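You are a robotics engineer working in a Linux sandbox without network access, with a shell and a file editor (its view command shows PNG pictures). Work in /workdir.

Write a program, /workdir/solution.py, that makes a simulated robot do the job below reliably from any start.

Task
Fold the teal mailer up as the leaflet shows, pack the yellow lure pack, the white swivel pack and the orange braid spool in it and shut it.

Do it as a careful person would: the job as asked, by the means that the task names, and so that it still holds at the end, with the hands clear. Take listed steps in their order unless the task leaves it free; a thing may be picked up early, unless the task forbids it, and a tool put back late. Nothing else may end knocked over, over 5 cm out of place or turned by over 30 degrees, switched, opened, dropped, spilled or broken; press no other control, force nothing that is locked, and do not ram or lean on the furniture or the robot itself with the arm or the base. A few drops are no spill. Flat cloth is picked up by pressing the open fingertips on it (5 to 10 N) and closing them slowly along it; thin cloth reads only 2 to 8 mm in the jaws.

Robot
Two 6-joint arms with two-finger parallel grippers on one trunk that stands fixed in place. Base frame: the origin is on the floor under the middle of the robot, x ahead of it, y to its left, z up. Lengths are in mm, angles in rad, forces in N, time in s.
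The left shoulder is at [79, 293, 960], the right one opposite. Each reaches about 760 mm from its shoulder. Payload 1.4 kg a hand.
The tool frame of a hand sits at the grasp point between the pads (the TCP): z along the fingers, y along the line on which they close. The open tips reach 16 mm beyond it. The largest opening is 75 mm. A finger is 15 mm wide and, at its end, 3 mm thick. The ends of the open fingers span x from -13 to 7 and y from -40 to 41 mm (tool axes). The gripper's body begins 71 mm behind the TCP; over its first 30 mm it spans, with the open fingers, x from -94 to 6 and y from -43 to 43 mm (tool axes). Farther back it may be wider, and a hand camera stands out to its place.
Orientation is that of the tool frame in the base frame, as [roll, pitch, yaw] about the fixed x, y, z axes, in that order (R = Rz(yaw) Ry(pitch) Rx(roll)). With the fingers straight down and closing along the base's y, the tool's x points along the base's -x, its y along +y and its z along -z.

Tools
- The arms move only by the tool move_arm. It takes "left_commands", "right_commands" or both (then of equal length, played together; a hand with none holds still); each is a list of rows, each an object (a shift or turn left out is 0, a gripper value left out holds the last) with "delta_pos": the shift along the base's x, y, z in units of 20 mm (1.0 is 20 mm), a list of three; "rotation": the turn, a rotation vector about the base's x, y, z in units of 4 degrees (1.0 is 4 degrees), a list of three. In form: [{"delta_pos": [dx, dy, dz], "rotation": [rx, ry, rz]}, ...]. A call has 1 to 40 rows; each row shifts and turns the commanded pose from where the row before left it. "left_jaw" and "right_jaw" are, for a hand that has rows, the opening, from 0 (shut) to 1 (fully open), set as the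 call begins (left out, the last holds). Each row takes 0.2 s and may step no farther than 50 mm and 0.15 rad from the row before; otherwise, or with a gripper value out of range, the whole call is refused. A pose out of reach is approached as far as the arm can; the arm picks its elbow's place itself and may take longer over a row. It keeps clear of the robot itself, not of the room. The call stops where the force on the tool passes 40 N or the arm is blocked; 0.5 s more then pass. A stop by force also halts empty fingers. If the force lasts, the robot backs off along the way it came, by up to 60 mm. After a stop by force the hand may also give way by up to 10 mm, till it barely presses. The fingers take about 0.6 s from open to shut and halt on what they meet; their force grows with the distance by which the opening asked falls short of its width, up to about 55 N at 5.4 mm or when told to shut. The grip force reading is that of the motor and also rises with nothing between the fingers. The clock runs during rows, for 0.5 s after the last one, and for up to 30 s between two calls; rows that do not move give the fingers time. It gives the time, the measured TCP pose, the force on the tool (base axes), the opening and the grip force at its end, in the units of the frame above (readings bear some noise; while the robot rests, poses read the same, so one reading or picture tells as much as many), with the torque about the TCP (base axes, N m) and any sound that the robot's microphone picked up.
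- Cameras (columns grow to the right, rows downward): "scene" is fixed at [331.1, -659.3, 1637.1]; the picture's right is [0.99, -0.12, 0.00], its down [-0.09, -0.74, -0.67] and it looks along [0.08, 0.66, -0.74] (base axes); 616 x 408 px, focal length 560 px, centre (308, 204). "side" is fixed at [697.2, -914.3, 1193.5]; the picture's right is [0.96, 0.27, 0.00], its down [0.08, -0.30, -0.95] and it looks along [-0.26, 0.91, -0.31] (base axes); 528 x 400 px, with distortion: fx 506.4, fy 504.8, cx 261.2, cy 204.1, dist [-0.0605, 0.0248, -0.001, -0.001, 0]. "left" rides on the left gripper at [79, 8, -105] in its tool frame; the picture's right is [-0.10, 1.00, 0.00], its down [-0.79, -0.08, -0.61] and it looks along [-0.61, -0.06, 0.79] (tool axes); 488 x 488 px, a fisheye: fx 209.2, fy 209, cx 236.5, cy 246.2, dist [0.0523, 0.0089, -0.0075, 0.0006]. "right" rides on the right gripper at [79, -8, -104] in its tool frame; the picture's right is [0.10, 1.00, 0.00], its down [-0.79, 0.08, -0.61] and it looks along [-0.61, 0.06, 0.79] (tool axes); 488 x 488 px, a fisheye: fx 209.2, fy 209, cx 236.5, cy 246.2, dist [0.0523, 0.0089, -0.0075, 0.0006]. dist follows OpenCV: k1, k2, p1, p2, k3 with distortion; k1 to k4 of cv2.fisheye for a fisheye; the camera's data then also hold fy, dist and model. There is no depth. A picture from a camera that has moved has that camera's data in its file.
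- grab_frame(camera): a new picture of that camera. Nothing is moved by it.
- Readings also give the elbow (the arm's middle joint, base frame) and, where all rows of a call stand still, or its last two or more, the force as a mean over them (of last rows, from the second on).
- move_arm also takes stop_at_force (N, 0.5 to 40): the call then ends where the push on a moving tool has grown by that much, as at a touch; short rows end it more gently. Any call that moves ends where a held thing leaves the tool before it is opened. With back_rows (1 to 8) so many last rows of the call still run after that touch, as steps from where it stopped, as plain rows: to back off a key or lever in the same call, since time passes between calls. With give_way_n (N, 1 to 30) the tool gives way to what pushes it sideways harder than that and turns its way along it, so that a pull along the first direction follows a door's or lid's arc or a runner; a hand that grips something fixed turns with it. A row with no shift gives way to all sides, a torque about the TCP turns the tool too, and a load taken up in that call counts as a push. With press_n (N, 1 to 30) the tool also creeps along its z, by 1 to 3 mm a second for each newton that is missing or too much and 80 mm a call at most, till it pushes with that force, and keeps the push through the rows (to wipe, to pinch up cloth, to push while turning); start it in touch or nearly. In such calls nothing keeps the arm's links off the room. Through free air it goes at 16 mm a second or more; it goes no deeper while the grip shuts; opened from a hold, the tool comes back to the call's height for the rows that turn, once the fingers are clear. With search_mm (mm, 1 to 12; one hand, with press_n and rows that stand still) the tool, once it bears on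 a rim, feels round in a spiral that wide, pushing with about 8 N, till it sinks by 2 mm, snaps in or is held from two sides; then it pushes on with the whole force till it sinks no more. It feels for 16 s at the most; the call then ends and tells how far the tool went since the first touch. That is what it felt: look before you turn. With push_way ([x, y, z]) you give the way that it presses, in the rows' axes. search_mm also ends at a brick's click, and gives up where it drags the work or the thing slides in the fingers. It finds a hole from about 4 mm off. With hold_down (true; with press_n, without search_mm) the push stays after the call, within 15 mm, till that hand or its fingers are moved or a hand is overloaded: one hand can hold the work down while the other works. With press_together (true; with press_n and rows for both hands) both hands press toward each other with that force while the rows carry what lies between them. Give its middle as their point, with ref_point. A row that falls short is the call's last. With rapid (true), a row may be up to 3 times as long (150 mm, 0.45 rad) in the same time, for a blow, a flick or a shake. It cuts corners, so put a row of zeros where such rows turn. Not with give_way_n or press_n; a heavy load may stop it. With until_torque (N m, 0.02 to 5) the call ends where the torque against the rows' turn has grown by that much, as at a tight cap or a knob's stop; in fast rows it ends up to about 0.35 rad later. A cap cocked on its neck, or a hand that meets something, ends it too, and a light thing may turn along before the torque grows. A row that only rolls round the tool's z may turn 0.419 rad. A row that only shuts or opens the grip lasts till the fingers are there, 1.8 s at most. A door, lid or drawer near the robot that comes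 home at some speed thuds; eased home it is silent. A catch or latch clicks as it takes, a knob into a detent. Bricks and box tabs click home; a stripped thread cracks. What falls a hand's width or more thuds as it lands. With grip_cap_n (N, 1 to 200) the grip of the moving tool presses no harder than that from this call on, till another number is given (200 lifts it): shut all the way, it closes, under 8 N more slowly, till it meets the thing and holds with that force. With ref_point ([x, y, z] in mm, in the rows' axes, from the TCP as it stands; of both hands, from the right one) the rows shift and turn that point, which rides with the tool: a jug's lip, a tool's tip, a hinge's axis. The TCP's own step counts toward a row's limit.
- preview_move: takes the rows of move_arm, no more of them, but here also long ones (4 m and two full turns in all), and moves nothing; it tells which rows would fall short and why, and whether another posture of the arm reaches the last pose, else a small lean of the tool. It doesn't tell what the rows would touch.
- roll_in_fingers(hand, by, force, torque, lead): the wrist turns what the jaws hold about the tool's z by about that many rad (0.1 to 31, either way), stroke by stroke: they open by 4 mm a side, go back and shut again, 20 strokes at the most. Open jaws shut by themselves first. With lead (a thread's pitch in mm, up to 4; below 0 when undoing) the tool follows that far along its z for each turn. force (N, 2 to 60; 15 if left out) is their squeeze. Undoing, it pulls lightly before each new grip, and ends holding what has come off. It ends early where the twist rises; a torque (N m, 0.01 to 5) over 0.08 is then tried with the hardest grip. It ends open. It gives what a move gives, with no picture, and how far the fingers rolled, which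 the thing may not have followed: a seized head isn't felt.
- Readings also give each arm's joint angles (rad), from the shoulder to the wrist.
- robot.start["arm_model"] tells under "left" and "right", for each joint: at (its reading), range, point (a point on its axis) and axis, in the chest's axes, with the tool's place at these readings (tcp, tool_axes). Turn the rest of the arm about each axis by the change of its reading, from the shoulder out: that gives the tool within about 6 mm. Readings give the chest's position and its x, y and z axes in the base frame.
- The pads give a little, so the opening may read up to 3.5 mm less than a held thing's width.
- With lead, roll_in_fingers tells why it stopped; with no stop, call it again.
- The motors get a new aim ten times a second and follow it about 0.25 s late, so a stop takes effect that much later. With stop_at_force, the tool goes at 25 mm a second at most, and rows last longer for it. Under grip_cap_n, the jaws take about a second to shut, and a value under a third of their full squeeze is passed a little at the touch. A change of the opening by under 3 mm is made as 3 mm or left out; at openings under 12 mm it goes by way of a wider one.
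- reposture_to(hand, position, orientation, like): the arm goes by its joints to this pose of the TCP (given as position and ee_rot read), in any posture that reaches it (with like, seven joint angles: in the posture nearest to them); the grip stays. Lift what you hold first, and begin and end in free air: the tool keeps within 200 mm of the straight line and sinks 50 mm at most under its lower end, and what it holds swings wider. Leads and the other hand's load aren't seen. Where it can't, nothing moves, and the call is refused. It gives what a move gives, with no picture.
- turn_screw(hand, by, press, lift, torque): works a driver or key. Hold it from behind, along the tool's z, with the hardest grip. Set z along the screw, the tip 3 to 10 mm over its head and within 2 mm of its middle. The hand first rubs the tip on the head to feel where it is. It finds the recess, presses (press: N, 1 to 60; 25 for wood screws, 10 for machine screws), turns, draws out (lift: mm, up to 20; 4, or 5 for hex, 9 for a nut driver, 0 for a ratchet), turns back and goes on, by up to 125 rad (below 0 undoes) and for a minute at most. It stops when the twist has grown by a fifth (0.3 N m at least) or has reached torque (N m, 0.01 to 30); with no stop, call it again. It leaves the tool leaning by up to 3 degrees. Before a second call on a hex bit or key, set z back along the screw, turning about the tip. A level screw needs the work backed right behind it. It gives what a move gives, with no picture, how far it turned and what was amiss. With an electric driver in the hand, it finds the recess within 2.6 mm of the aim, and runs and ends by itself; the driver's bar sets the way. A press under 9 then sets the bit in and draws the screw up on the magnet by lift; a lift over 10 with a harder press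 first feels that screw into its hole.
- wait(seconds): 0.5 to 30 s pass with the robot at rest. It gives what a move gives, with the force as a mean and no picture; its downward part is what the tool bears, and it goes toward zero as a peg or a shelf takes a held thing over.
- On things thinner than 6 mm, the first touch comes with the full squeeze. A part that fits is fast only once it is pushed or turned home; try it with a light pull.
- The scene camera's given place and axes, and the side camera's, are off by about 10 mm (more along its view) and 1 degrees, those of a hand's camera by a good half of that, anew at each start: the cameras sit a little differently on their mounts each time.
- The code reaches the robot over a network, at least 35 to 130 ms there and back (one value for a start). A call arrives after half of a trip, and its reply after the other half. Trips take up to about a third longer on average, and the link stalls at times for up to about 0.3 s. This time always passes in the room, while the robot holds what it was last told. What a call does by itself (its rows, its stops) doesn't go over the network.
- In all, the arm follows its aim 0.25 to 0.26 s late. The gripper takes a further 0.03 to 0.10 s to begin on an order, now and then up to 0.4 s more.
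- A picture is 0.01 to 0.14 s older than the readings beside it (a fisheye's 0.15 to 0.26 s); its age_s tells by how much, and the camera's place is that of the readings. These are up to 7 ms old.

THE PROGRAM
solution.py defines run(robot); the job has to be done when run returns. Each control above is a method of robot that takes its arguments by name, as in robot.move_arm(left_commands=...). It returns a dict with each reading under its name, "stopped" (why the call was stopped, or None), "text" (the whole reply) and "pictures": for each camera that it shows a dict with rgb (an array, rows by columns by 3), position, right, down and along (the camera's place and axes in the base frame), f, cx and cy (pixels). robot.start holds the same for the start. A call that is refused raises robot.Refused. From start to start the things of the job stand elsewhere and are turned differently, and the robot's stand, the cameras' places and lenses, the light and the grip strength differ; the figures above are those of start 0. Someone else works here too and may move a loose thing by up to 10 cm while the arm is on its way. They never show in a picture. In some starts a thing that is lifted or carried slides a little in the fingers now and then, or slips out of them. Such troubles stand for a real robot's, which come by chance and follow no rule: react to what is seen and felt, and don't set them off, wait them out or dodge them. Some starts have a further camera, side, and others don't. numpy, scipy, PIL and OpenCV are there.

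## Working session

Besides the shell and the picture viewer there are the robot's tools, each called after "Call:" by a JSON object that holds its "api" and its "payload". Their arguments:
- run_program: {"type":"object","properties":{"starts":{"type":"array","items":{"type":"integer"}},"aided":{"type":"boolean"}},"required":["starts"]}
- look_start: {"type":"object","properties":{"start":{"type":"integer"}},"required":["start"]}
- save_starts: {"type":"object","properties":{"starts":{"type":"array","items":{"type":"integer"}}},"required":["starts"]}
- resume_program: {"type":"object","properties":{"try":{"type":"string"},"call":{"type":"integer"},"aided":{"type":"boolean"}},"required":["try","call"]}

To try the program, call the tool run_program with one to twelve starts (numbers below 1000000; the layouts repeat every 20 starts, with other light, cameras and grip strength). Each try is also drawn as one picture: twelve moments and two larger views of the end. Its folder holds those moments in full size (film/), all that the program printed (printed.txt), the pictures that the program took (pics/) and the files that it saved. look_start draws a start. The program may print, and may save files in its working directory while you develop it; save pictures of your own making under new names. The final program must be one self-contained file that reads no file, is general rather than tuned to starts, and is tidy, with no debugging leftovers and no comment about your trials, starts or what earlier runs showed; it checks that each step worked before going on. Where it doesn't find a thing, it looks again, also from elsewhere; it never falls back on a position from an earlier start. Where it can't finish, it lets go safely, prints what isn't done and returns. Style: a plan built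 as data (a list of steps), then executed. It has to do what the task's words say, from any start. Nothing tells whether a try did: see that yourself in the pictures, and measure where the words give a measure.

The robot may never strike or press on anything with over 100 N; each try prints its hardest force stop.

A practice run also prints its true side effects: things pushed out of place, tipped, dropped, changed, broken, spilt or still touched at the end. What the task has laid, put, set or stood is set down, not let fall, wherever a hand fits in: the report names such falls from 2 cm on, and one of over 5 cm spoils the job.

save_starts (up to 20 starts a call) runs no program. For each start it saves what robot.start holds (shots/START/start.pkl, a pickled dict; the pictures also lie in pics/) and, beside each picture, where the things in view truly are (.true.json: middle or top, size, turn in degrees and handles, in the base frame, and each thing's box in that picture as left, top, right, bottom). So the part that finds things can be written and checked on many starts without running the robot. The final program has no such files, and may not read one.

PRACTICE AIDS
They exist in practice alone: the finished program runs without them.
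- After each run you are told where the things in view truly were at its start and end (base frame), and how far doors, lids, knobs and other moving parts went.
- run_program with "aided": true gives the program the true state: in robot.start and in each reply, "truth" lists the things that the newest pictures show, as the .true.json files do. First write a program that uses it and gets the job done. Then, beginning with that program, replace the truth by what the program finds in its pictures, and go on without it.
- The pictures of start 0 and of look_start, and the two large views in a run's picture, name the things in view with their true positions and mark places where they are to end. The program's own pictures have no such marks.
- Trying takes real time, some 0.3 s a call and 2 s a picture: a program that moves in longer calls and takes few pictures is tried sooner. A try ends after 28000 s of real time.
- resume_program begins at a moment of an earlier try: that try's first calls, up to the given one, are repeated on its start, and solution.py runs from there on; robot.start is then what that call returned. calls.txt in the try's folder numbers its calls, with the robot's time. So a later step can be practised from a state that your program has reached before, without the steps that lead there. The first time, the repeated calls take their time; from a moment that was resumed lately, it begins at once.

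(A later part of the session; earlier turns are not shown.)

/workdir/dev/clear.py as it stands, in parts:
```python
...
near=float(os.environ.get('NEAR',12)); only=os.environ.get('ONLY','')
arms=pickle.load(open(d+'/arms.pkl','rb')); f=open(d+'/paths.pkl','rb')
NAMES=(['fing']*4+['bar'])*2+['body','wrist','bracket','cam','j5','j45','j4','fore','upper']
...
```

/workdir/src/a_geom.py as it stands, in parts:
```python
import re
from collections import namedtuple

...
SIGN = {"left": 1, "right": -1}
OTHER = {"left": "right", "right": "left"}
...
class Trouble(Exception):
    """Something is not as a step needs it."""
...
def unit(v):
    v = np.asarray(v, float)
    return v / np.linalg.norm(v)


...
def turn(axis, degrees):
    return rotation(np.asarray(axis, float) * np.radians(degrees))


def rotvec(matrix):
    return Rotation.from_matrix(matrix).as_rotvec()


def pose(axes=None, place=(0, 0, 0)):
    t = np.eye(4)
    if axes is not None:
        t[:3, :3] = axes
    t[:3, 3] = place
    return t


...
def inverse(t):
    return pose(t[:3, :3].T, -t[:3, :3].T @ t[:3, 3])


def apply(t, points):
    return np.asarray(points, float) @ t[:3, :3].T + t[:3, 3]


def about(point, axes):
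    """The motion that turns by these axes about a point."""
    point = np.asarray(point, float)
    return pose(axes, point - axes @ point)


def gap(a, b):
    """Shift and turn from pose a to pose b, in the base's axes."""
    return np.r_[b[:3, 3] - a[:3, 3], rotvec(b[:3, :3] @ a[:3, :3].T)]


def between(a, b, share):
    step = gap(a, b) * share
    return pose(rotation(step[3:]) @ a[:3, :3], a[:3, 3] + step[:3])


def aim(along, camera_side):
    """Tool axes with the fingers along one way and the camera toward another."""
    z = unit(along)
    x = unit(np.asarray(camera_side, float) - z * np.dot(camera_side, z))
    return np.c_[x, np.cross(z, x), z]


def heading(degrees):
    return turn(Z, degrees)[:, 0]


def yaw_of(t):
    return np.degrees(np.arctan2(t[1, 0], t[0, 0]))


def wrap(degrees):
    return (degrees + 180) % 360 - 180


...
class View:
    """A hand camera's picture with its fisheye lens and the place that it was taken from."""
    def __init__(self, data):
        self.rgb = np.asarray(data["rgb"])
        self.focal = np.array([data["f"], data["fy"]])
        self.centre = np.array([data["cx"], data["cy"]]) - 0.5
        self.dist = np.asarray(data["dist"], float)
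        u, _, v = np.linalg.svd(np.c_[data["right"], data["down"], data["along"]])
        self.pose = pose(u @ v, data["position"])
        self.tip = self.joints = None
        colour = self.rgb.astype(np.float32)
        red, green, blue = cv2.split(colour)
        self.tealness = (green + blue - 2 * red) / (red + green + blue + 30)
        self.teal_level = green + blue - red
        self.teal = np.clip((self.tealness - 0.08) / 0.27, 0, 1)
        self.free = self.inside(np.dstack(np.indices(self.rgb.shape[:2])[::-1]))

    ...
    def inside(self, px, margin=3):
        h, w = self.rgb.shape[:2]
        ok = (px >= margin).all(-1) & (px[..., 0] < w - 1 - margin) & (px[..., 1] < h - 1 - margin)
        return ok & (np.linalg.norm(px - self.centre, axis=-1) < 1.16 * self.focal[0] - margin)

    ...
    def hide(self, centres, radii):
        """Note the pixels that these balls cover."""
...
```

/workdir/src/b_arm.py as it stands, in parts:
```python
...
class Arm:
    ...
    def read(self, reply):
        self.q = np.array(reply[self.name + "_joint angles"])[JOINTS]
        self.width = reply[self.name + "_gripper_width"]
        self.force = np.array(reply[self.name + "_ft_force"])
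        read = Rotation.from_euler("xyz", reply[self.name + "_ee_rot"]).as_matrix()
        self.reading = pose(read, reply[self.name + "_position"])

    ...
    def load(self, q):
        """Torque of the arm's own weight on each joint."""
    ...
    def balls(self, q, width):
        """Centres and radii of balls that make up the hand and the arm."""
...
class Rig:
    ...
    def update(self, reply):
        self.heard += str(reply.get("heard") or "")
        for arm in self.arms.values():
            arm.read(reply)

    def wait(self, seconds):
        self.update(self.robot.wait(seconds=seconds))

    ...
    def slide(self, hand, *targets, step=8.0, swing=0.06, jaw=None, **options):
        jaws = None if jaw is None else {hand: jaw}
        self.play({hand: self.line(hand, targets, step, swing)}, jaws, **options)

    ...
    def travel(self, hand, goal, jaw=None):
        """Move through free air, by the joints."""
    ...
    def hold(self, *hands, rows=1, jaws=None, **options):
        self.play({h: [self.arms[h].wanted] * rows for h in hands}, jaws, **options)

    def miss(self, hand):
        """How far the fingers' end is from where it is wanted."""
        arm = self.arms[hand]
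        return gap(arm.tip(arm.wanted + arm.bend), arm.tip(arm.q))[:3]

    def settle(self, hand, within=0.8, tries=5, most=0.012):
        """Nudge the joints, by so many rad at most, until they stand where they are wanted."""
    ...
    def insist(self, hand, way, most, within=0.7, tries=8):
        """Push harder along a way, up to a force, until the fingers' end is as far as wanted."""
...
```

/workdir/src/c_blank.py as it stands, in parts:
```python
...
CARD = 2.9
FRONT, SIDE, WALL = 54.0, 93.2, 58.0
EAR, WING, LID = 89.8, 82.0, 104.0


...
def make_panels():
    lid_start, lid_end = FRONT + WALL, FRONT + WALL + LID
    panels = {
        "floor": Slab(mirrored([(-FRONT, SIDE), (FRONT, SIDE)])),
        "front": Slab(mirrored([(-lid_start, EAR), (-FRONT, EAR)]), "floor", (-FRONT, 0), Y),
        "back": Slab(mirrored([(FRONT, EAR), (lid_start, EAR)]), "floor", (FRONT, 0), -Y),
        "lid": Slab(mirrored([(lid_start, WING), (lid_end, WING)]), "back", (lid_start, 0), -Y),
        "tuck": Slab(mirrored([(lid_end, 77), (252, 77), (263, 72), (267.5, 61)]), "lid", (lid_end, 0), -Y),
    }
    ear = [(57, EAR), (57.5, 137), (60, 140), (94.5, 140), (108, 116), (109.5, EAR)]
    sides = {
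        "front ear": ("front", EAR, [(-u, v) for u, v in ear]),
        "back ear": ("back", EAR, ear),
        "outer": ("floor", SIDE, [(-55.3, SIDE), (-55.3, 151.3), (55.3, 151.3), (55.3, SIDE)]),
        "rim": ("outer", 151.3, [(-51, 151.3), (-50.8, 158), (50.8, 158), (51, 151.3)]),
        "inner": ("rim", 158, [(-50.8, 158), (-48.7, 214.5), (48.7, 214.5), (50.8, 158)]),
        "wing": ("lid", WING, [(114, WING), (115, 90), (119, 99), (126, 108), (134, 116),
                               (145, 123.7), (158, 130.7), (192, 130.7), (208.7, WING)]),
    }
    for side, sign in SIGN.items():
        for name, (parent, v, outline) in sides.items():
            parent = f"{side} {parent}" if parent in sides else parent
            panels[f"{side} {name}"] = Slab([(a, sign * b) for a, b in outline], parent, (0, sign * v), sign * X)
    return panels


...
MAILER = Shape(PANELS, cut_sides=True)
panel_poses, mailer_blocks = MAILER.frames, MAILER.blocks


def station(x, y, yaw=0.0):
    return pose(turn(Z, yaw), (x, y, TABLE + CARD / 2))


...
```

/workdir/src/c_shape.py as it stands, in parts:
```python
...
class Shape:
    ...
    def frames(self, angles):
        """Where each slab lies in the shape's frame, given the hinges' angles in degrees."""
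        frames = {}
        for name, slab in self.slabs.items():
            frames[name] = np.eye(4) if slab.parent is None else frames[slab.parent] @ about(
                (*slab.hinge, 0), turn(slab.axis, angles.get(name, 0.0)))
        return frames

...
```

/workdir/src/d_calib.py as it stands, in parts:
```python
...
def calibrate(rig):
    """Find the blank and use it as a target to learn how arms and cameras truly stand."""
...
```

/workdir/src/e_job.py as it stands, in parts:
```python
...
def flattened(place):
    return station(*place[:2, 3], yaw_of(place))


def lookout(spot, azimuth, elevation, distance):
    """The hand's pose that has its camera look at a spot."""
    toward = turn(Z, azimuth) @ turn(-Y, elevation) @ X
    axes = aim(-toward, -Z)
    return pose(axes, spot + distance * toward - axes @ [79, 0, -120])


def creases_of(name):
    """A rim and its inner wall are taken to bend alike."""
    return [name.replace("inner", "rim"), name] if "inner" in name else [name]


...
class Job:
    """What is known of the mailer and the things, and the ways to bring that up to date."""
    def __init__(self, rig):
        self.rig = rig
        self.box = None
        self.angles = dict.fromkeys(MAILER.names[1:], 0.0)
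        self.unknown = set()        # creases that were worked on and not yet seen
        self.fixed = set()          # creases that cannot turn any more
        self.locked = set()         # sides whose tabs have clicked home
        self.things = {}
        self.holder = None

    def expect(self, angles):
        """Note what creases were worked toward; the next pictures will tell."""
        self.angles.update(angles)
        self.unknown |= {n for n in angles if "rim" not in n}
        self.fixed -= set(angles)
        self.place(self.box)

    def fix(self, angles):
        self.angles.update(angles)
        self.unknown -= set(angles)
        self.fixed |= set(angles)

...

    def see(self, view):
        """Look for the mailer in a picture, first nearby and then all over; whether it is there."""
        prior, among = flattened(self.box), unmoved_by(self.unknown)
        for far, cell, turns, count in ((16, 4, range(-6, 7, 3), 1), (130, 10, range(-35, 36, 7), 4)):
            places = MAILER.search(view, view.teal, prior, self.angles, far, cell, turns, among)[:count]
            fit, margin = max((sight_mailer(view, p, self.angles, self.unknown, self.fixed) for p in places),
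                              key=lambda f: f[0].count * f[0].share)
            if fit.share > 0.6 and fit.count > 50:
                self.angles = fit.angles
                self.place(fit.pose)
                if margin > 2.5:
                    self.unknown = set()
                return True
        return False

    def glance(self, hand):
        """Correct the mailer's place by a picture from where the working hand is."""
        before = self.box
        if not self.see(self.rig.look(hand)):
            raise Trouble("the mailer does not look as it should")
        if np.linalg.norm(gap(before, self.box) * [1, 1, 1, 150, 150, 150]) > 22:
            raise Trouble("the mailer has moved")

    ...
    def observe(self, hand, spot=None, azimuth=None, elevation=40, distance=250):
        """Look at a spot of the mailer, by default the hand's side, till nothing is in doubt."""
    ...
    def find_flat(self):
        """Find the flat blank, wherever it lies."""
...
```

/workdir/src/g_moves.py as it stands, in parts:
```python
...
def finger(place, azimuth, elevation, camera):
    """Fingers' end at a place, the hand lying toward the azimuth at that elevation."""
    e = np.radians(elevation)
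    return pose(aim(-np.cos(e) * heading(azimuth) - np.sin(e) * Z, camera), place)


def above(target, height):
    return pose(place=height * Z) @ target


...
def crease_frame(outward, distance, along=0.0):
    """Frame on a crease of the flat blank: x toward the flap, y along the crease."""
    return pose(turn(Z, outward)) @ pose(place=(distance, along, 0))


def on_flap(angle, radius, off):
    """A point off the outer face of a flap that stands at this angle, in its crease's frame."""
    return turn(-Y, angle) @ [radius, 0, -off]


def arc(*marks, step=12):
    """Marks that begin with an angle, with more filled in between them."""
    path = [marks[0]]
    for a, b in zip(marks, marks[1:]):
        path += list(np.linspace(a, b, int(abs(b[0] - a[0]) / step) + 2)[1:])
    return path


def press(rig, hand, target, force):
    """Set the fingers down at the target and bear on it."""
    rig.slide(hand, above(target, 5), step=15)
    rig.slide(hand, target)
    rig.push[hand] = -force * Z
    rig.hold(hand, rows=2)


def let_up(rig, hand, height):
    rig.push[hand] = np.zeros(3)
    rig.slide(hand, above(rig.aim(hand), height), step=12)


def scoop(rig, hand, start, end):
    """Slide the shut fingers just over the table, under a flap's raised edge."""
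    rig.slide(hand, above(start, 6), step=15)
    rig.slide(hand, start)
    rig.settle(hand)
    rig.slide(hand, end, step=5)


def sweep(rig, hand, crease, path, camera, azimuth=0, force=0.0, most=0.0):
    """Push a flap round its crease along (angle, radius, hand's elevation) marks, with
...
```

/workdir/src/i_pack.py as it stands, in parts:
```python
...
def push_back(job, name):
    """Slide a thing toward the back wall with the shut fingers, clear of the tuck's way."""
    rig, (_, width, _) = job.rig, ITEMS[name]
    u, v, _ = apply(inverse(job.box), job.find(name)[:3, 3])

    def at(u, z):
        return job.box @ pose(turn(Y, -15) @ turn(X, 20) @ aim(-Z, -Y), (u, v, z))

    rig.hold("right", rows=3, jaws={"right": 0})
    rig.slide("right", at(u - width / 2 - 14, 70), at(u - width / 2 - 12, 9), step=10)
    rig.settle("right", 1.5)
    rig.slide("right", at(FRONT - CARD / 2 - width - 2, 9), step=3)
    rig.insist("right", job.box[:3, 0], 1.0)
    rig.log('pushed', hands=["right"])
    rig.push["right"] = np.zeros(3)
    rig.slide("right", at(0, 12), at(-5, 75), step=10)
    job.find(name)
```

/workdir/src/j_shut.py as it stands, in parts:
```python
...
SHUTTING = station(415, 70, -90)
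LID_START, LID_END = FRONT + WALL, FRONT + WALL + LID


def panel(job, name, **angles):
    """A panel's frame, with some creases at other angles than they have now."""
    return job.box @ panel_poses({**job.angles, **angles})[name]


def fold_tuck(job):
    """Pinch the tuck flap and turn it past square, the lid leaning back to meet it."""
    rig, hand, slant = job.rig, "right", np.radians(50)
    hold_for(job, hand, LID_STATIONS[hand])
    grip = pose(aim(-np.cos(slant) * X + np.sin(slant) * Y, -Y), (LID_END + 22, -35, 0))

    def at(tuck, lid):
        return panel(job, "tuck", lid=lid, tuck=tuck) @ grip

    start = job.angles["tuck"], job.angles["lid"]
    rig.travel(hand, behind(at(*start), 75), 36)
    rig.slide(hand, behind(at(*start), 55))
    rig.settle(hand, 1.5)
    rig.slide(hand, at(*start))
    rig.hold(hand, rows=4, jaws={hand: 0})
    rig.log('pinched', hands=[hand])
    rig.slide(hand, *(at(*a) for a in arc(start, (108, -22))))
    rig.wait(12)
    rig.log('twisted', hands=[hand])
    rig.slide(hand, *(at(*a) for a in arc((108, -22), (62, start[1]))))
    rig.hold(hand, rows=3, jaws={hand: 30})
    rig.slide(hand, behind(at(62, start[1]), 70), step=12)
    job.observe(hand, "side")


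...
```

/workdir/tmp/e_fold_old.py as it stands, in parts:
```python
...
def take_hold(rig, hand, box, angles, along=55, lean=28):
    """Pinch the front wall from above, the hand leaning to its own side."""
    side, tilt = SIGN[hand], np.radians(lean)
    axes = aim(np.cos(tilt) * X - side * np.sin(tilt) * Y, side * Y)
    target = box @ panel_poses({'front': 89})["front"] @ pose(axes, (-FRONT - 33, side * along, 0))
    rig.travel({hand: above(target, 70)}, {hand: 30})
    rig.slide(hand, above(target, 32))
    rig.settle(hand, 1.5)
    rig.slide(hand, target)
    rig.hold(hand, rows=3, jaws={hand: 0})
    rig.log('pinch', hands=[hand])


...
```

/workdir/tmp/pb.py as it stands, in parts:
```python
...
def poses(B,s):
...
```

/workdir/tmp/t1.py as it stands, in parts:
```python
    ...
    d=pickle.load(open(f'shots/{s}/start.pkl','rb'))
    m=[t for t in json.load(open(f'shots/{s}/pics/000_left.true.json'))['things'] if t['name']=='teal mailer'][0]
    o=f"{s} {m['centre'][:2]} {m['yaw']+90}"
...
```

```bash
cd /workdir/src; cat > h_steps.py <<'E'
from g_moves import *
# ---------------------------------------------------------------- steps: the flat blank

TURNING = station(345, 185)
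RAISING = station(378, 162, 105)
STATIONS = {"left": station(420, 130), "right": station(420, 205)}      # by the hand that works
PACKING = station(405, 95)


def upright(rig, place):
    """The left hand pointing down at a place, leaning as far as its reach needs."""
    away = np.r_[place[:2] - rig.arms["left"].points[0, :2], 0]
    lean = np.radians(np.clip((np.linalg.norm(away) - 400) * 0.2, 0, 35))
    away = unit(away)
    return pose(aim(away * np.sin(lean) - Z * np.cos(lean), -away), place + 5.5 * np.sin(lean) * Z)


def drag_blank(job, shift):
    rig, start = job.rig, job.box[:3, 3] + CARD / 2 * Z
    rig.travel("left", upright(rig, start + 40 * Z), 0)
    press(rig, "left", upright(rig, start), 6)
    rig.push["left"] = 3 * unit(shift) - 6 * Z
    rig.slide("left", upright(rig, start + shift), step=5)
    rig.push["left"] = -6 * Z
    rig.hold("left")
    let_up(rig, "left", 40)


def spin_blank(job, by):
    """Turn the blank by pushing on the end of a lid wing."""
    rig, side = job.rig, np.sign(by)

    def at(angle, v, height=0):
        turned = job.box @ about((-70, 0, 0), turn(Z, angle))
        return upright(rig, apply(turned, (175, -side * v, height - CARD / 2)))

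    rig.travel("left", at(0, 145, 40), 0)
    press(rig, "left", at(0, 145), 3)
    for angle in np.linspace(0, by, int(abs(by) / 15) + 2):
        rig.push["left"] = 1.5 * side * turn(Z, angle) @ job.box[:3, 1] - 3 * Z
        rig.slide("left", at(angle, 134), step=5)
    rig.push["left"] = np.zeros(3)
    rig.slide("left", at(by, 140, 40))


def lay_out_blank(job):
    """Bring the blank to where one hand can get behind the lid and the other before it."""
    job.rig.travel("right", PARK["right"])
    for _ in range(12):
        job.find_flat()
        left = wrap(yaw_of(RAISING) - yaw_of(job.box))
        shift = ((TURNING if left > 75 else RAISING)[:3, 3] - job.box[:3, 3]) * (1, 1, 0)
        if np.linalg.norm(shift) > (14 if abs(left) < 6 else 25):
            drag_blank(job, shift + 8 * unit(shift))
        elif abs(left) >= 6:
            spin_blank(job, min(left, 55))
        else:
            return


def laid_out(job):
    return apart(job.box, RAISING) < 35


def start_flap(job, name, crease, length, force, grip, camera, most):
    """Give a flat flap its first bend: one finger stands behind the crease, the other
    squeezes the flap's edge and tips it up."""
    rig, arm = job.rig, job.rig.arms["left"]

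    def straddle(tilt, width):
        lean = turn(-Y, tilt)
        foot = np.array([length + 4 - OPENING, 0, CARD / 2])
        return job.box @ crease @ pose(lean @ aim(-Z, camera), foot + lean @ [width / 2, 0, 0])

    if not laid_out(job):
        lay_out_blank(job)
    rig.travel("left", above(straddle(-2.3, OPENING), 50), OPENING)
    job.glance("left")
    rig.slide("left", above(straddle(-2.3, OPENING), 8))
    rig.settle("left")
    press(rig, "left", straddle(-2.3, OPENING), force)
    job.expect({name: 15})
    rig.hold("left", rows=14, jaws={"left": 0}, grip_cap_n=grip)
    for tilt in (0, 3, 6, *np.linspace(10, most, 4)):
        rig.slide("left", straddle(tilt, arm.width))
        rig.log(tilt)
        if arm.width < length - 10:
            break
    else:
        rig.wait(10)
    rig.hold("left", rows=2, jaws={"left": OPENING}, grip_cap_n=200)
    let_up(rig, "left", 70)
    job.glance("left")


def start_front_wall(job):
    start_flap(job, "front", crease_frame(180, FRONT, -25), WALL, 24, 10, -Y, 25)


def start_tuck(job):
    start_flap(job, "tuck", crease_frame(0, LID_END), 51.5, 22, 9, Y, 21)


# ---------------------------------------------------------------- steps: walls and ears

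def raise_back_wall(job):
    """Lift the lid from its end until the back wall stands, then fold that far past upright."""
    rig, flat = job.rig, job.angles["back"] < 35
    if flat and (job.angles["tuck"] < 8 or not laid_out(job)):
        start_tuck(job)
    rig.travel("left", job.box @ finger((290, 0, 50), 0, 35, Y), 0)
    rig.travel("right", job.box @ finger((-25, 0, 65), 170, 38, Y), 0)
    job.glance("right")
    press(rig, "right", job.box @ finger((-25, 0, 3.5), 170, 38, Y), 18)
    job.glance("left")
    crease = job.box @ crease_frame(0, FRONT)
    if flat:
        scoop(rig, "left", *(job.box @ finger((u, 0, 2.5), 0, 35, Y) for u in (280, 245)))
        job.expect({"back": 66})
        lift = ((3, 170, 35), (5, 148, 35), (20, 144, 33), (42, 140, 28), (50, 105, 28))
        sweep(rig, "left", crease, [*lift, *arc((60, 72, 28), (90, 70, 35), (125, 70, 45))], Y, 0, 1, 6)
        rig.wait(4)
        sweep(rig, "left", crease, ((90, 70, 35), (50, 65, 28), (45, 48, 28)), Y)
        job.glance("left")
        if job.angles["back"] < 40:
            raise Trouble("the lid did not come up")
    else:
        sweep(rig, "left", crease, ((15, 130, 28), (25, 48, 28)), Y)
    crease = job.box @ crease_frame(0, FRONT)
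    job.expect({"back": 92, "lid": -8, "left back ear": -38, "right back ear": -38})
    force = sweep(rig, "left", crease, arc((75, 48, 30), (140, 48, 55)), Y, 0, 1, 10)
    force = sweep(rig, "left", crease, arc((144, 48, 57), (158, 48, 58), step=4), Y, 0, force, 20)
    rig.wait(20)
    rig.log('held', force)
    sweep(rig, "left", crease, ((120, 48, 45), (90, 48, 35), (60, 60, 30)), Y)
    let_up(rig, "right", 70)
    rig.slide("left", job.box @ finger((130, 30, 160), 0, 45, Y), step=25)
    job.observe("right", (20, 0, 40), 185, 35, 270)


def raise_front_wall(job):
    rig, start = job.rig, job.angles["front"]
    rig.travel("right", job.box @ finger((-135, 25, 60), 175, 38, Y), 0)
    rig.travel("left", job.box @ finger((-25, 25, 150), 90, 85, Y), 0)
    rig.slide("left", job.box @ finger((-20, 25, 50), 90, 85, Y), step=20)
    job.glance("left")
    rig.slide("left", job.box @ finger((20, 25, 10), 180, 86, Y))
    press(rig, "left", job.box @ finger((20, 25, 1.5), 180, 86, Y), 22)
    job.glance("right")
    crease = job.box @ crease_frame(180, FRONT, -25)
    job.expect({"front": 83})
    scoop(rig, "right", *(crease @ finger((r, 0, 2.5), -5, 38, -Y) for r in (72, 48)))
    sweep(rig, "right", crease, arc((15, 48, 36), (45, 48, 33), (90, 48, 35), (143, 44, 42)), -Y, -5, 2, 10)
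    rig.insist("right", crease[:3, :3] @ turn(-Y, 143) @ Z, 12)
    rig.wait(15)
    sweep(rig, "right", crease, ((120, 44, 38), (90, 44, 35), (60, 60, 35)), -Y, -5)
    let_up(rig, "right", 40)
    let_up(rig, "left", 30)
    rig.slide("left", *(job.box @ finger(p, 180, 86, Y) for p in ((-5, 25, 75), (-25, 25, 120))), step=12)
    job.observe("right", (-20, 0, 30), 195, 35, 270)
    rig.travel("right", PARK["right"])


def take_hold(job, hand, along=55, lean=28):
    """Pinch the front wall from above, the hand leaning to its own side."""
    rig, side, tilt = job.rig, SIGN[hand], np.radians(lean)
    axes = aim(np.cos(tilt) * X - side * np.sin(tilt) * Y, side * Y)
    grip = MAILER.frames({"front": 89})["front"] @ pose(axes, (-FRONT - 33, side * along, 0))

    def at(height):
        return job.box @ pose(place=(-40 * np.cos(np.radians(job.angles["front"])), 0, height)) @ grip

    rig.travel(hand, at(70), 36)
    job.glance(hand)
    rig.slide(hand, at(32))
    rig.settle(hand, 1.5)
    rig.slide(hand, at(0))
    rig.hold(hand, rows=3, jaws={hand: 0})
    job.holder, job.angles["front"] = hand, 89
    job.place(rig.aim(hand) @ inverse(grip))
    if not holds(job):
        raise Trouble("the front wall is not between the fingers")


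def holds(job):
    arm = job.rig.arms[job.holder]
    u, v, z = apply(inverse(job.box), arm.tip()[:3, 3])
    job.rig.log('holds', round(u), round(v), round(z), arm.width, hands=[])
    return arm.width < 6 and abs(u + FRONT) < 12 and abs(v) < 80 and 15 < z < 50


def carry(job, goal):
    """Slide the pinched mailer over the table."""
    rig, hand = job.rig, job.holder
    grip = inverse(flattened(job.box)) @ rig.aim(hand)
    rig.push[hand] = -1.5 * Z
    rig.slide(hand, *(between(flattened(job.box), goal, k) @ grip for k in np.linspace(0, 1, 7)[1:]), step=10)
    job.place(goal)


def let_go(job):
    rig, hand = job.rig, job.holder
    if hand is not None:
        job.holder = None
        rig.push[hand] = np.zeros(3)
        rig.hold(hand)
        rig.hold(hand, rows=2, jaws={hand: 25})
        let_up(rig, hand, 70)
        rig.travel(hand, PARK[hand])


def move_mailer(job, goal):
    """Slide the mailer to a station with a hand that can reach it; the hand keeps its hold."""
    rig = job.rig
    if job.holder is None:
        across = yaw_of(job.box) > 45
        hand = "right" if yaw_of(job.box) < -45 else "left"
        rig.travel(OTHER[hand], PARK[OTHER[hand]])
        take_hold(job, hand, *((30, 0) if across else ()))
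    rig.travel(OTHER[job.holder], PARK[OTHER[job.holder]])
    carry(job, goal)


def hold_for(job, hand, goal):
    """Have the other hand hold the mailer down at a station, and look at it."""
    rig, holder = job.rig, OTHER[hand]
    if job.holder == holder and apart(job.box, goal) < 25 and holds(job):
        return
    if job.holder == hand or abs(yaw_of(job.box)) > 45:
        move_mailer(job, goal)
    if job.holder != holder or not holds(job):
        let_go(job)
        rig.travel(hand, PARK[hand])
        take_hold(job, holder)
    if apart(job.box, goal) > 20:
        move_mailer(job, goal)
    rig.push[holder] = -12 * Z
    rig.hold(holder, rows=2)
    job.observe(hand)
    if apart(job.box, goal) > 40 or not holds(job):
        raise Trouble("the mailer slipped in the fingers")


def fold_ear(job, hand, wall):
    """Push an ear round its upright crease, well past square."""
    hold_for(job, hand, STATIONS[hand])
    rig, side, ear = job.rig, SIGN[hand], f"{hand} {wall} ear"
    frame = job.panel(wall)
    height = (FRONT + 20) * (1 if wall == "back" else -1)
    axes = (job.box @ finger((0, 0, 0), side * 113, 33, heading(side * 203)))[:3, :3]
    outside = pose(place=job.box[:3, :3] @ (0, side * 75, 25))
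    start, goal = min(job.angles[ear], 45) - 20, 130 + 4 * job.setbacks

    def touch(angle, radius=38):
        out, _, up = on_flap(angle, radius, 5)
        return pose(axes, apply(frame, (height, side * (EAR + out), up)))

    rig.travel(hand, outside @ touch(start, 50), 0)
    job.glance(hand)
    frame = job.panel(wall)
    job.expect({ear: 80})
    rig.slide(hand, touch(start, 62), touch(start), step=12)
    for angle in (*np.arange(start + 20, goal - 12, 25), goal):
        way = frame[:3, :3] @ turn(side * X, angle) @ Z
        rig.push[hand] = 1.5 * way
        rig.slide(hand, touch(angle - 15), touch(angle), step=6)
    rig.insist(hand, way, 4)
    rig.wait(10)
    rig.log('held', hands=[hand])
    rig.push[hand] = np.zeros(3)
    rig.slide(hand, touch(110), touch(80), touch(55), outside @ touch(20))
    job.observe(hand)


# ---------------------------------------------------------------- steps: the double side walls

def nudge_back_wall(job, hand):
    """Push the back wall upright from behind, so that its ear fits under the rim."""
    rig, side = job.rig, SIGN[hand]

    def touch(angle, along):
        place = apply(crease_frame(0, FRONT), on_flap(angle, 36, 7) + (0, side * along, 0))
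        return job.box @ finger(place, side * 90, 26, -X)

    rig.travel(hand, above(touch(58, 150), 20), 0)
    job.glance(hand)
    rig.slide(hand, touch(58, 100), touch(58, 80), step=12)
    rig.slide(hand, touch(74, 80), step=4)
    rig.push[hand] = -1.5 * Z - job.box[:3, 0]
    rig.slide(hand, touch(91, 80), step=4)
    rig.insist(hand, -job.box[:3, 0], 6)
    rig.log('nudge', hands=[hand])
    rig.push[hand] = np.zeros(3)
    rig.slide(hand, touch(68, 80), above(touch(68, 150), 20))
    job.expect({"back": 88})


def roll_side(job, hand):
    """Raise a side, roll it over the ears and squeeze it home between the fingers."""
    rig, side, holder = job.rig, SIGN[hand], OTHER[hand]
    outer, rim, inner = (f"{hand} {name}" for name in ("outer", "rim", "inner"))
    hold_for(job, hand, STATIONS[hand])
    if job.angles["back"] < 86 and not job.locked:
        nudge_back_wall(job, hand)

    def crease():
        return job.box @ crease_frame(side * 90, SIDE)

    def at(x, z, lean, slant, width, swing=0):
        """The hand with its inner fingertip x outside the side's crease and z over it."""
        axes = turn(Z, side * swing) @ turn(Y, lean)
        return crease() @ pose(axes @ turn(-side * X, slant) @ aim(-Z, side * Y), [x, 0, z] + axes[:, 0] * width / 2)

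    def move(angle, radius, centre, force, *hand_pose):
        x, _, z = on_flap(angle, radius, 0) + centre
        rig.push[hand] = crease()[:3, :3] @ turn(-Y, angle) @ Z * force
        rig.slide(hand, at(x, z, *hand_pose), step=6, jaw=hand_pose[2])

    rig.travel(hand, at(150, 45, 52, 0, 0, 15), 0)
    job.glance(hand)
    grip = rig.aim(holder)
    rig.push[holder] = np.zeros(3)
    rig.slide(holder, above(about(grip[:3, 3], turn(side * job.box[:3, 0], 3.5)) @ grip, 9))
    scoop(rig, hand, at(135, 4, 52, 0, 0, 15), at(106, 4, 52, 0, 0, 15))
    rig.slide(holder, grip)
    rig.push[holder] = -12 * Z
    rig.hold(holder, rows=2)
    rig.log('under', hands=[hand])
    job.expect({outer: 90, rim: 12, inner: 11})
    job.unknown.remove(inner)
    for angle, slant, width, swing in ((15, 0, 0, 15), (35, 5, 0, 10), (55, 12, 0, 5), (70, 18, 30, 0),
                                       (85, 22, 58, 0), (100, 27, 58, 0)):
        move(angle, 101, (0, 0, 0), 1.2, 53, slant, width, swing)
    job.fix({f"{hand} front ear": 90, f"{hand} back ear": 90})
    job.glance(hand)
    job.expect({outer: 90, rim: 90, inner: 90})
    for angle, lean in ((127, 50), (147, 42), (162, 35), (177, 26)):
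        move(angle, 44, (-3, 0, WALL), 1.8, lean, 35, 58)
    rig.log('over', hands=[hand])
    rig.push[hand] = -2.5 * Z
    rig.slide(hand, *(at(-48, z, lean, 35, 54) for z, lean in ((48, 17), (36, 9), (26, 3), (18, 0))), step=5, jaw=54)
    rig.insist(hand, -Z, 8, within=1.5)
    rig.log('down', hands=[hand])
    rig.push[hand], rig.heard = -0.5 * Z, ""
    for width in (42, 30, 20, 14):
        rig.hold(hand, rows=2, jaws={hand: width})
        rig.slide(hand, at(2 - width, 18, 0, 35, width), step=4)
    rig.log(width, hands=[hand])
    rig.hold(hand, rows=4, jaws={hand: 9})
    rig.log('shut', rig.robot.last[hand + '_grasp_force'], hands=[hand])
    rig.push[hand] = -6 * Z
    rig.slide(hand, at(2 - 9, 8, 0, 35, 9), step=2)
    rig.log('drag', rig.robot.last[hand + '_grasp_force'], hands=[hand])
    rig.push[hand] = np.zeros(3)
    rig.hold(hand, rows=2)
    rig.hold(hand, rows=2, jaws={hand: 30})
    rig.log('open', hands=[hand])
    let_up(rig, hand, 72)
    rig.hold(hand, rows=3, jaws={hand: 0})
    top = job.box @ pose(turn(-Y, 35) @ aim(-Z, -X), (0, side * EAR, WALL + 5))
    rig.slide(hand, above(top, 14))
    rig.settle(hand)
    press(rig, hand, top, 8)
    rig.push[hand] = -18 * Z
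    rig.hold(hand, rows=3)
    rig.log('rim', hands=[hand])
    let_up(rig, hand, 25)
    rig.slide(hand, pose(place=job.box[:3, :3] @ (-20, side * 70, 30)) @ rig.aim(hand), step=20)
    job.observe(hand)
    if "click" in rig.heard and job.angles[outer] > 80 and job.angles[rim] + job.angles[inner] > 160:
        job.locked.add(hand)
        job.fix({outer: 90, rim: 91, inner: 88, "front": 89, "back": 88})
E
python - <<'E'
s=open('c_blank.py').read()
s=s.replace("EAR, WING, LID = 89.8, 82.0, 104.0\n","EAR, WING = 89.8, 82.0\nLID_START, LID_END = 112.0, 216.0\n").replace("    lid_start, lid_end = FRONT + WALL, FRONT + WALL + LID\n","").replace('lid_start','LID_START').replace('lid_end','LID_END')
s=s.replace("panel_poses, mailer_blocks = MAILER.frames, MAILER.blocks\n","")
open('c_blank.py','w').write(s)
s=open('j_shut.py').read()
s=s.replace("LID_START, LID_END = FRONT + WALL, FRONT + WALL + LID\n","")
s=s.replace('''def panel(job, name, **angles):
    """A panel's frame, with some creases at other angles than they have now."""
    return job.box @ panel_poses({**job.angles, **angles})[name]


''','').replace('panel(job, ','job.panel(').replace('panel_poses','MAILER.frames')
open('j_shut.py','w').write(s)
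s=open('e_job.py').read()
s=s.replace('''    def see(self, view):''','''    def panel(self, name, **angles):
        """A panel's frame, with some creases at other angles than they have now."""
        return self.box @ MAILER.frames({**self.angles, **angles})[name]

    def see(self, view):''')
s=s.replace("        self.holder = None\n","        self.holder = None          # the hand that pinches the front wall\n        self.setbacks = 0           # how often the present step has been tried before\n")
s=s.replace("np.linalg.norm(gap(before, self.box) * [1, 1, 1, 150, 150, 150]) > 22","apart(before, self.box) > 25")
s=s.replace('''def lookout(''','''def apart(a, b):
    """About how far the mailer's corners lie apart in two poses."""
    return np.linalg.norm(gap(a, b) * [1, 1, 1, 120, 120, 120])


def lookout(''')
open('e_job.py','w').write(s)
E
cat > k_plan.py <<'E'
from j_shut import *
# ---------------------------------------------------------------- the plan

Step = namedtuple("Step", "text action done")
TRIES = 5


def bent(crease, least, most=180):
    return lambda job: least <= job.angles[crease] <= most


def make_plan():
    plan = [
        Step("find the mailer and learn the arms", get_bearings, lambda job: job.box is not None),
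        Step("lay the blank out", lay_out_blank, laid_out),
        Step("bend the front wall's edge up", start_front_wall, bent("front", 7)),
        Step("bend the tuck's edge up", start_tuck, bent("tuck", 8)),
        Step("raise the back wall", raise_back_wall, bent("back", 80)),
        Step("raise the front wall", raise_front_wall, bent("front", 74)),
    ]
    plan += [Step(f"fold the {hand} {wall} ear in", partial(fold_ear, hand=hand, wall=wall), bent(f"{hand} {wall} ear", 70))
             for hand in HANDS for wall in ("front", "back")]
    plan += [Step(f"roll the {hand} side over its ears", partial(roll_side, hand=hand),
                  lambda job, hand=hand: hand in job.locked) for hand in ("right", "left")]
    return plan


def get_bearings(job):
    job.place(calibrate(job.rig))


def withdraw(job):
    """Take both hands off the work and out of the way."""
    rig = job.rig
    for hand in sorted(HANDS, key=lambda h: h == job.holder):
        arm = rig.arms[hand]
        rig.push[hand] = np.zeros(3)
        rig.hold(hand)
        if hand == job.holder:
            let_go(job)
            continue
        if arm.width < 14:
            rig.hold(hand, rows=2, jaws={hand: 14}, grip_cap_n=200)
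        rig.travel(hand, PARK[hand])


def carry_out(job, step):
    """Try a step till it is seen to be done; whether it is."""
    for job.setbacks in range(TRIES):
        try:
            if job.unsettled:
                withdraw(job)
                if job.box is not None:
                    job.observe("left")
                job.unsettled = False
            if not step.done(job):
                step.action(job)
            if step.done(job):
                return True
            print(f"Not yet done: {step.text}.")
        except (Trouble, job.rig.robot.Refused) as trouble:
            print(f"Trouble trying to {step.text}: {trouble}.")
            job.unsettled = True
    return False
E
sed -i 's/^from collections import namedtuple/from collections import namedtuple\nfrom functools import partial/' a_geom.py
sed -i 's/^        self.setbacks = 0 .*/&\n        self.unsettled = False      # a step was broken off/' e_job.py
cat > ../dev/devlib.py <<'E'
import sys, pickle, os, glob, traceback, time
sys.path.insert(0,'/workdir/src')
from k_plan import *
np.set_printoptions(precision=1,suppress=True,linewidth=200)
def i3(v): return ','.join(str(int(round(x))) for x in v)
class Spy:
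    "counts calls, keeps the last truth"
    def __init__(s,robot,n=0): s._r=robot; s.n=n; s.start=robot.start; s.Refused=robot.Refused; s.truth={}; s.fresh=[]; s._t(robot.start)
    def _t(s,r):
        s.fresh=[t['name'].replace('teal mailer ','') for t in r.get('truth',[])]
        for t in r.get('truth',[]): s.truth[t['name'].replace('teal mailer ','')]=t
    def __getattr__(s,k):
        if k.startswith('_'): raise AttributeError(k)
        def f(**kw):
            s.n+=1; r=getattr(s._r,k)(**kw); s._t(r); s.last=r
            if r.get('heard'): print('SOUND',s.n,r.get('heard'))
            if r.get('stopped'): print('STOP',s.n,where(),r['stopped'][:90])
            return r
        return f
def where(n=2): return ' '.join([f"{f.name}:{f.lineno}" for f in traceback.extract_stack() if '/src/' in f.filename and f.filename[-12:-3].split('/')[-1][0] in 'ghij'][-n:])
LONG={'front':'front wall','back':'back wall','lid':'lid','tuck':'tuck flap'}
for _s in HANDS:
    for _a,_b in (('front ear','front ear'),('back ear','back ear'),('outer','outer wall'),('rim','wall top'),('inner','inner wall'),('wing','lid wing')): LONG[f'{_s} {_a}']=f'{_s} {_b}'
def short(k): return ''.join(w[0] for w in k.split())
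def true_box(rig):
    m=rig.robot.truth['teal mailer']; return pose(turn(Z,m['yaw']+90),[*m['centre'][:2],741.5])
def true_angles(rig): return {k:rig.robot.truth[v]['now'] for k,v in LONG.items() if v in rig.robot.truth}
def true_item(rig,name):
    m=rig.robot.truth[name]; return pose(turn(Z,m['yaw']),m['centre'])
def angles(rig):
    m=rig.robot.truth['teal mailer']; d=rig.robot.__dict__.setdefault('shown',{}); out=[]
    for k,v in true_angles(rig).items():
        if abs(v-d.get(k,0))>1.5: d[k]=v; out.append(f'{short(k)}={v:.0f}')
    return f"box {m['centre'][0]:.0f},{m['centre'][1]:.0f} {m['yaw']+90:.0f} "+(f"z{m['centre'][2]-741:.0f} t{m['tilt']} " if m.get('tilt') else '')+' '.join(out)
def _log(rig,*a,hands=('left',)):
    if 'teal mailer' not in rig.robot.truth:
        print('.',rig.robot.n,*a,*[f"{h[0]} m {i3(rig.miss(h))} w{rig.arms[h].width:.0f}" for h in hands],file=LOG()); return
    B=true_box(rig); out=[]
    for h in hands:
        A=rig.arms[h]; out.append(f"{h[0]} {i3(apply(inverse(B),A.tip()[:3,3]))} m {i3(B[:3,:3].T@rig.miss(h))} w{A.width:.0f} f {i3(B[:3,:3].T@A.force)}")
    print('.',rig.robot.n,*a,*out,angles(rig),file=LOG())
Rig.log=_log
_L={}
def LOG():
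    if os.getcwd() not in _L: _L[os.getcwd()]=open('log.txt','a',1)
    return _L[os.getcwd()]
def keep(view,name):
    pickle.dump({k:v for k,v in view.__dict__.items() if k not in('tealness','teal_level','teal')},open(name+'.view','wb'))
def loadview(path):
    d=pickle.load(open(path,'rb')); v=View.__new__(View); v.__dict__.update(d)
    red,green,blue=cv2.split(v.rgb.astype(np.float32)); v.tealness=(green+blue-2*red)/(red+green+blue+30); v.teal_level=green+blue-red
    v.teal=np.clip((v.tealness-.08)/.27,0,1)
    if 'free' not in d:
        v.free=v.inside(np.dstack(np.indices(v.rgb.shape[:2])[::-1])); arms=pickle.load(open(os.path.dirname(path)+'/arms.pkl','rb'))
        for h,(q,w) in v.truth['arms'].items(): v.hide(*arms[h].balls(q,w))
    return v
_look=Rig.look
def _looked(rig,hand):
    v=_look(rig,hand); v.name=hand; job=getattr(rig,'job',None)
    if job is not None and job.box is not None:
        v.truth=dict(prior=(job.box,dict(job.angles)),unknown=set(job.unknown),fixed=set(job.fixed),things=dict(job.things),tag=where(1),where=[where()],held=getattr(job,'held',None))
        if 'teal mailer' in rig.robot.truth: v.truth.update(box=true_box(rig),angles=true_angles(rig),fresh=list(rig.robot.fresh),all=dict(rig.robot.truth))
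        keep(v,f'v{rig.robot.n:04d}')
    return v
Rig.look=_looked
_play=Rig.play
def _logged(rig,paths,jaws=None,**o):
    if 'teal mailer' in getattr(rig.robot,'truth',{}):
        rec=dict(n=rig.robot.n,where=where(),paths={h:[rig.arms[h].wanted]+list(p) for h,p in paths.items()},q={h:a.q for h,a in rig.arms.items()},
             w={h:(jaws or {}).get(h,a.width) for h,a in rig.arms.items()},B=true_box(rig),A=true_angles(rig))
        pickle.dump(rec,open('paths.pkl','ab'))
    return _play(rig,paths,jaws,**o)
Rig.play=_logged
class SpyJob(Job):
    def see(s,view):
        rig=s.rig; unk=set(s.unknown); ok=Job.see(s,view); t=f"see {view.name[0]} {where(1)} {'' if ok else 'LOST'} {'UNSURE' if s.unknown else ''}"
        if 'teal mailer' in rig.robot.truth:
            e=inverse(true_box(rig))@s.box; a=true_angles(rig)
            t+=f" e {i3(e[:3,3])} {i3(np.degrees(rotvec(e[:3,:3])))} "+' '.join(f"{short(k)}~{s.angles[k]:.0f}/{a[k]:.0f}" for k in a if k in unk or abs(s.angles[k]-a[k])>7)
        else: t+=f" at {i3(s.box[:3,3])} {yaw_of(s.box):.0f} "+' '.join(f"{short(k)}~{s.angles[k]:.0f}" for k in unk)
        rig.log(t,hands=[])
        if not ok: print(rig.robot.n,t)
        return ok
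def savejob(job,i):
    rig=job.rig; rob=rig.robot; rig.robot=None; pickle.dump((job,rob.n,rob.truth,i),open(f'ck_{rob.n}.pkl','wb')); rig.robot=rob
    if not os.path.exists('arms.pkl'): pickle.dump(rig.arms,open('arms.pkl','wb'))
def loadjob(robot,run,n):
    job,n,truth,i=pickle.load(open(glob.glob(f'/workdir/runs/{run:03d}_*/ck_{n}.pkl')[0],'rb'))
    job.rig.robot=Spy(robot,n); job.rig.robot.truth={**truth,**job.rig.robot.truth}
    for k,v in Job(job.rig).__dict__.items(): job.__dict__.setdefault(k,v)
    return job,i
def execute(robot,resume=None,until=None,tries=None):
    import k_plan
    if tries: k_plan.TRIES=tries
    if resume: job,first=loadjob(robot,*resume)
    else: job,first=SpyJob(Rig(Spy(robot))),0; job.rig.job=job
    t0=time.time(); line=[]
    for i,step in enumerate(make_plan()):
        if i<first: continue
        print('==',step.text,file=LOG()); ok=carry_out(job,step); rig=job.rig
        a=true_angles(rig) if 'teal mailer' in rig.robot.truth else job.angles; d=job.__dict__.setdefault('told',{})
        ch=[k for k in a if abs(a[k]-d.get(k,0))>4]; d.update({k:a[k] for k in ch})
        print(f"{i}:{rig.robot.n}",'' if ok else 'FAILED '+step.text,' '.join(f'{short(k)}{a[k]:.0f}' for k in ch),end=' | ')
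        if not ok: break
        savejob(job,i+1)
        if until and until in step.text: break
    print(f'{time.time()-t0:.0f} s'); return job
panel_poses=MAILER.frames
E
cat > ../solution.py <<'E'
import sys; sys.path.insert(0,'/workdir/dev')
from devlib import *
def run(robot):
    execute(robot,tries=2)
E
cd ..; python -c "import solution"
```

```text
(no output)
```

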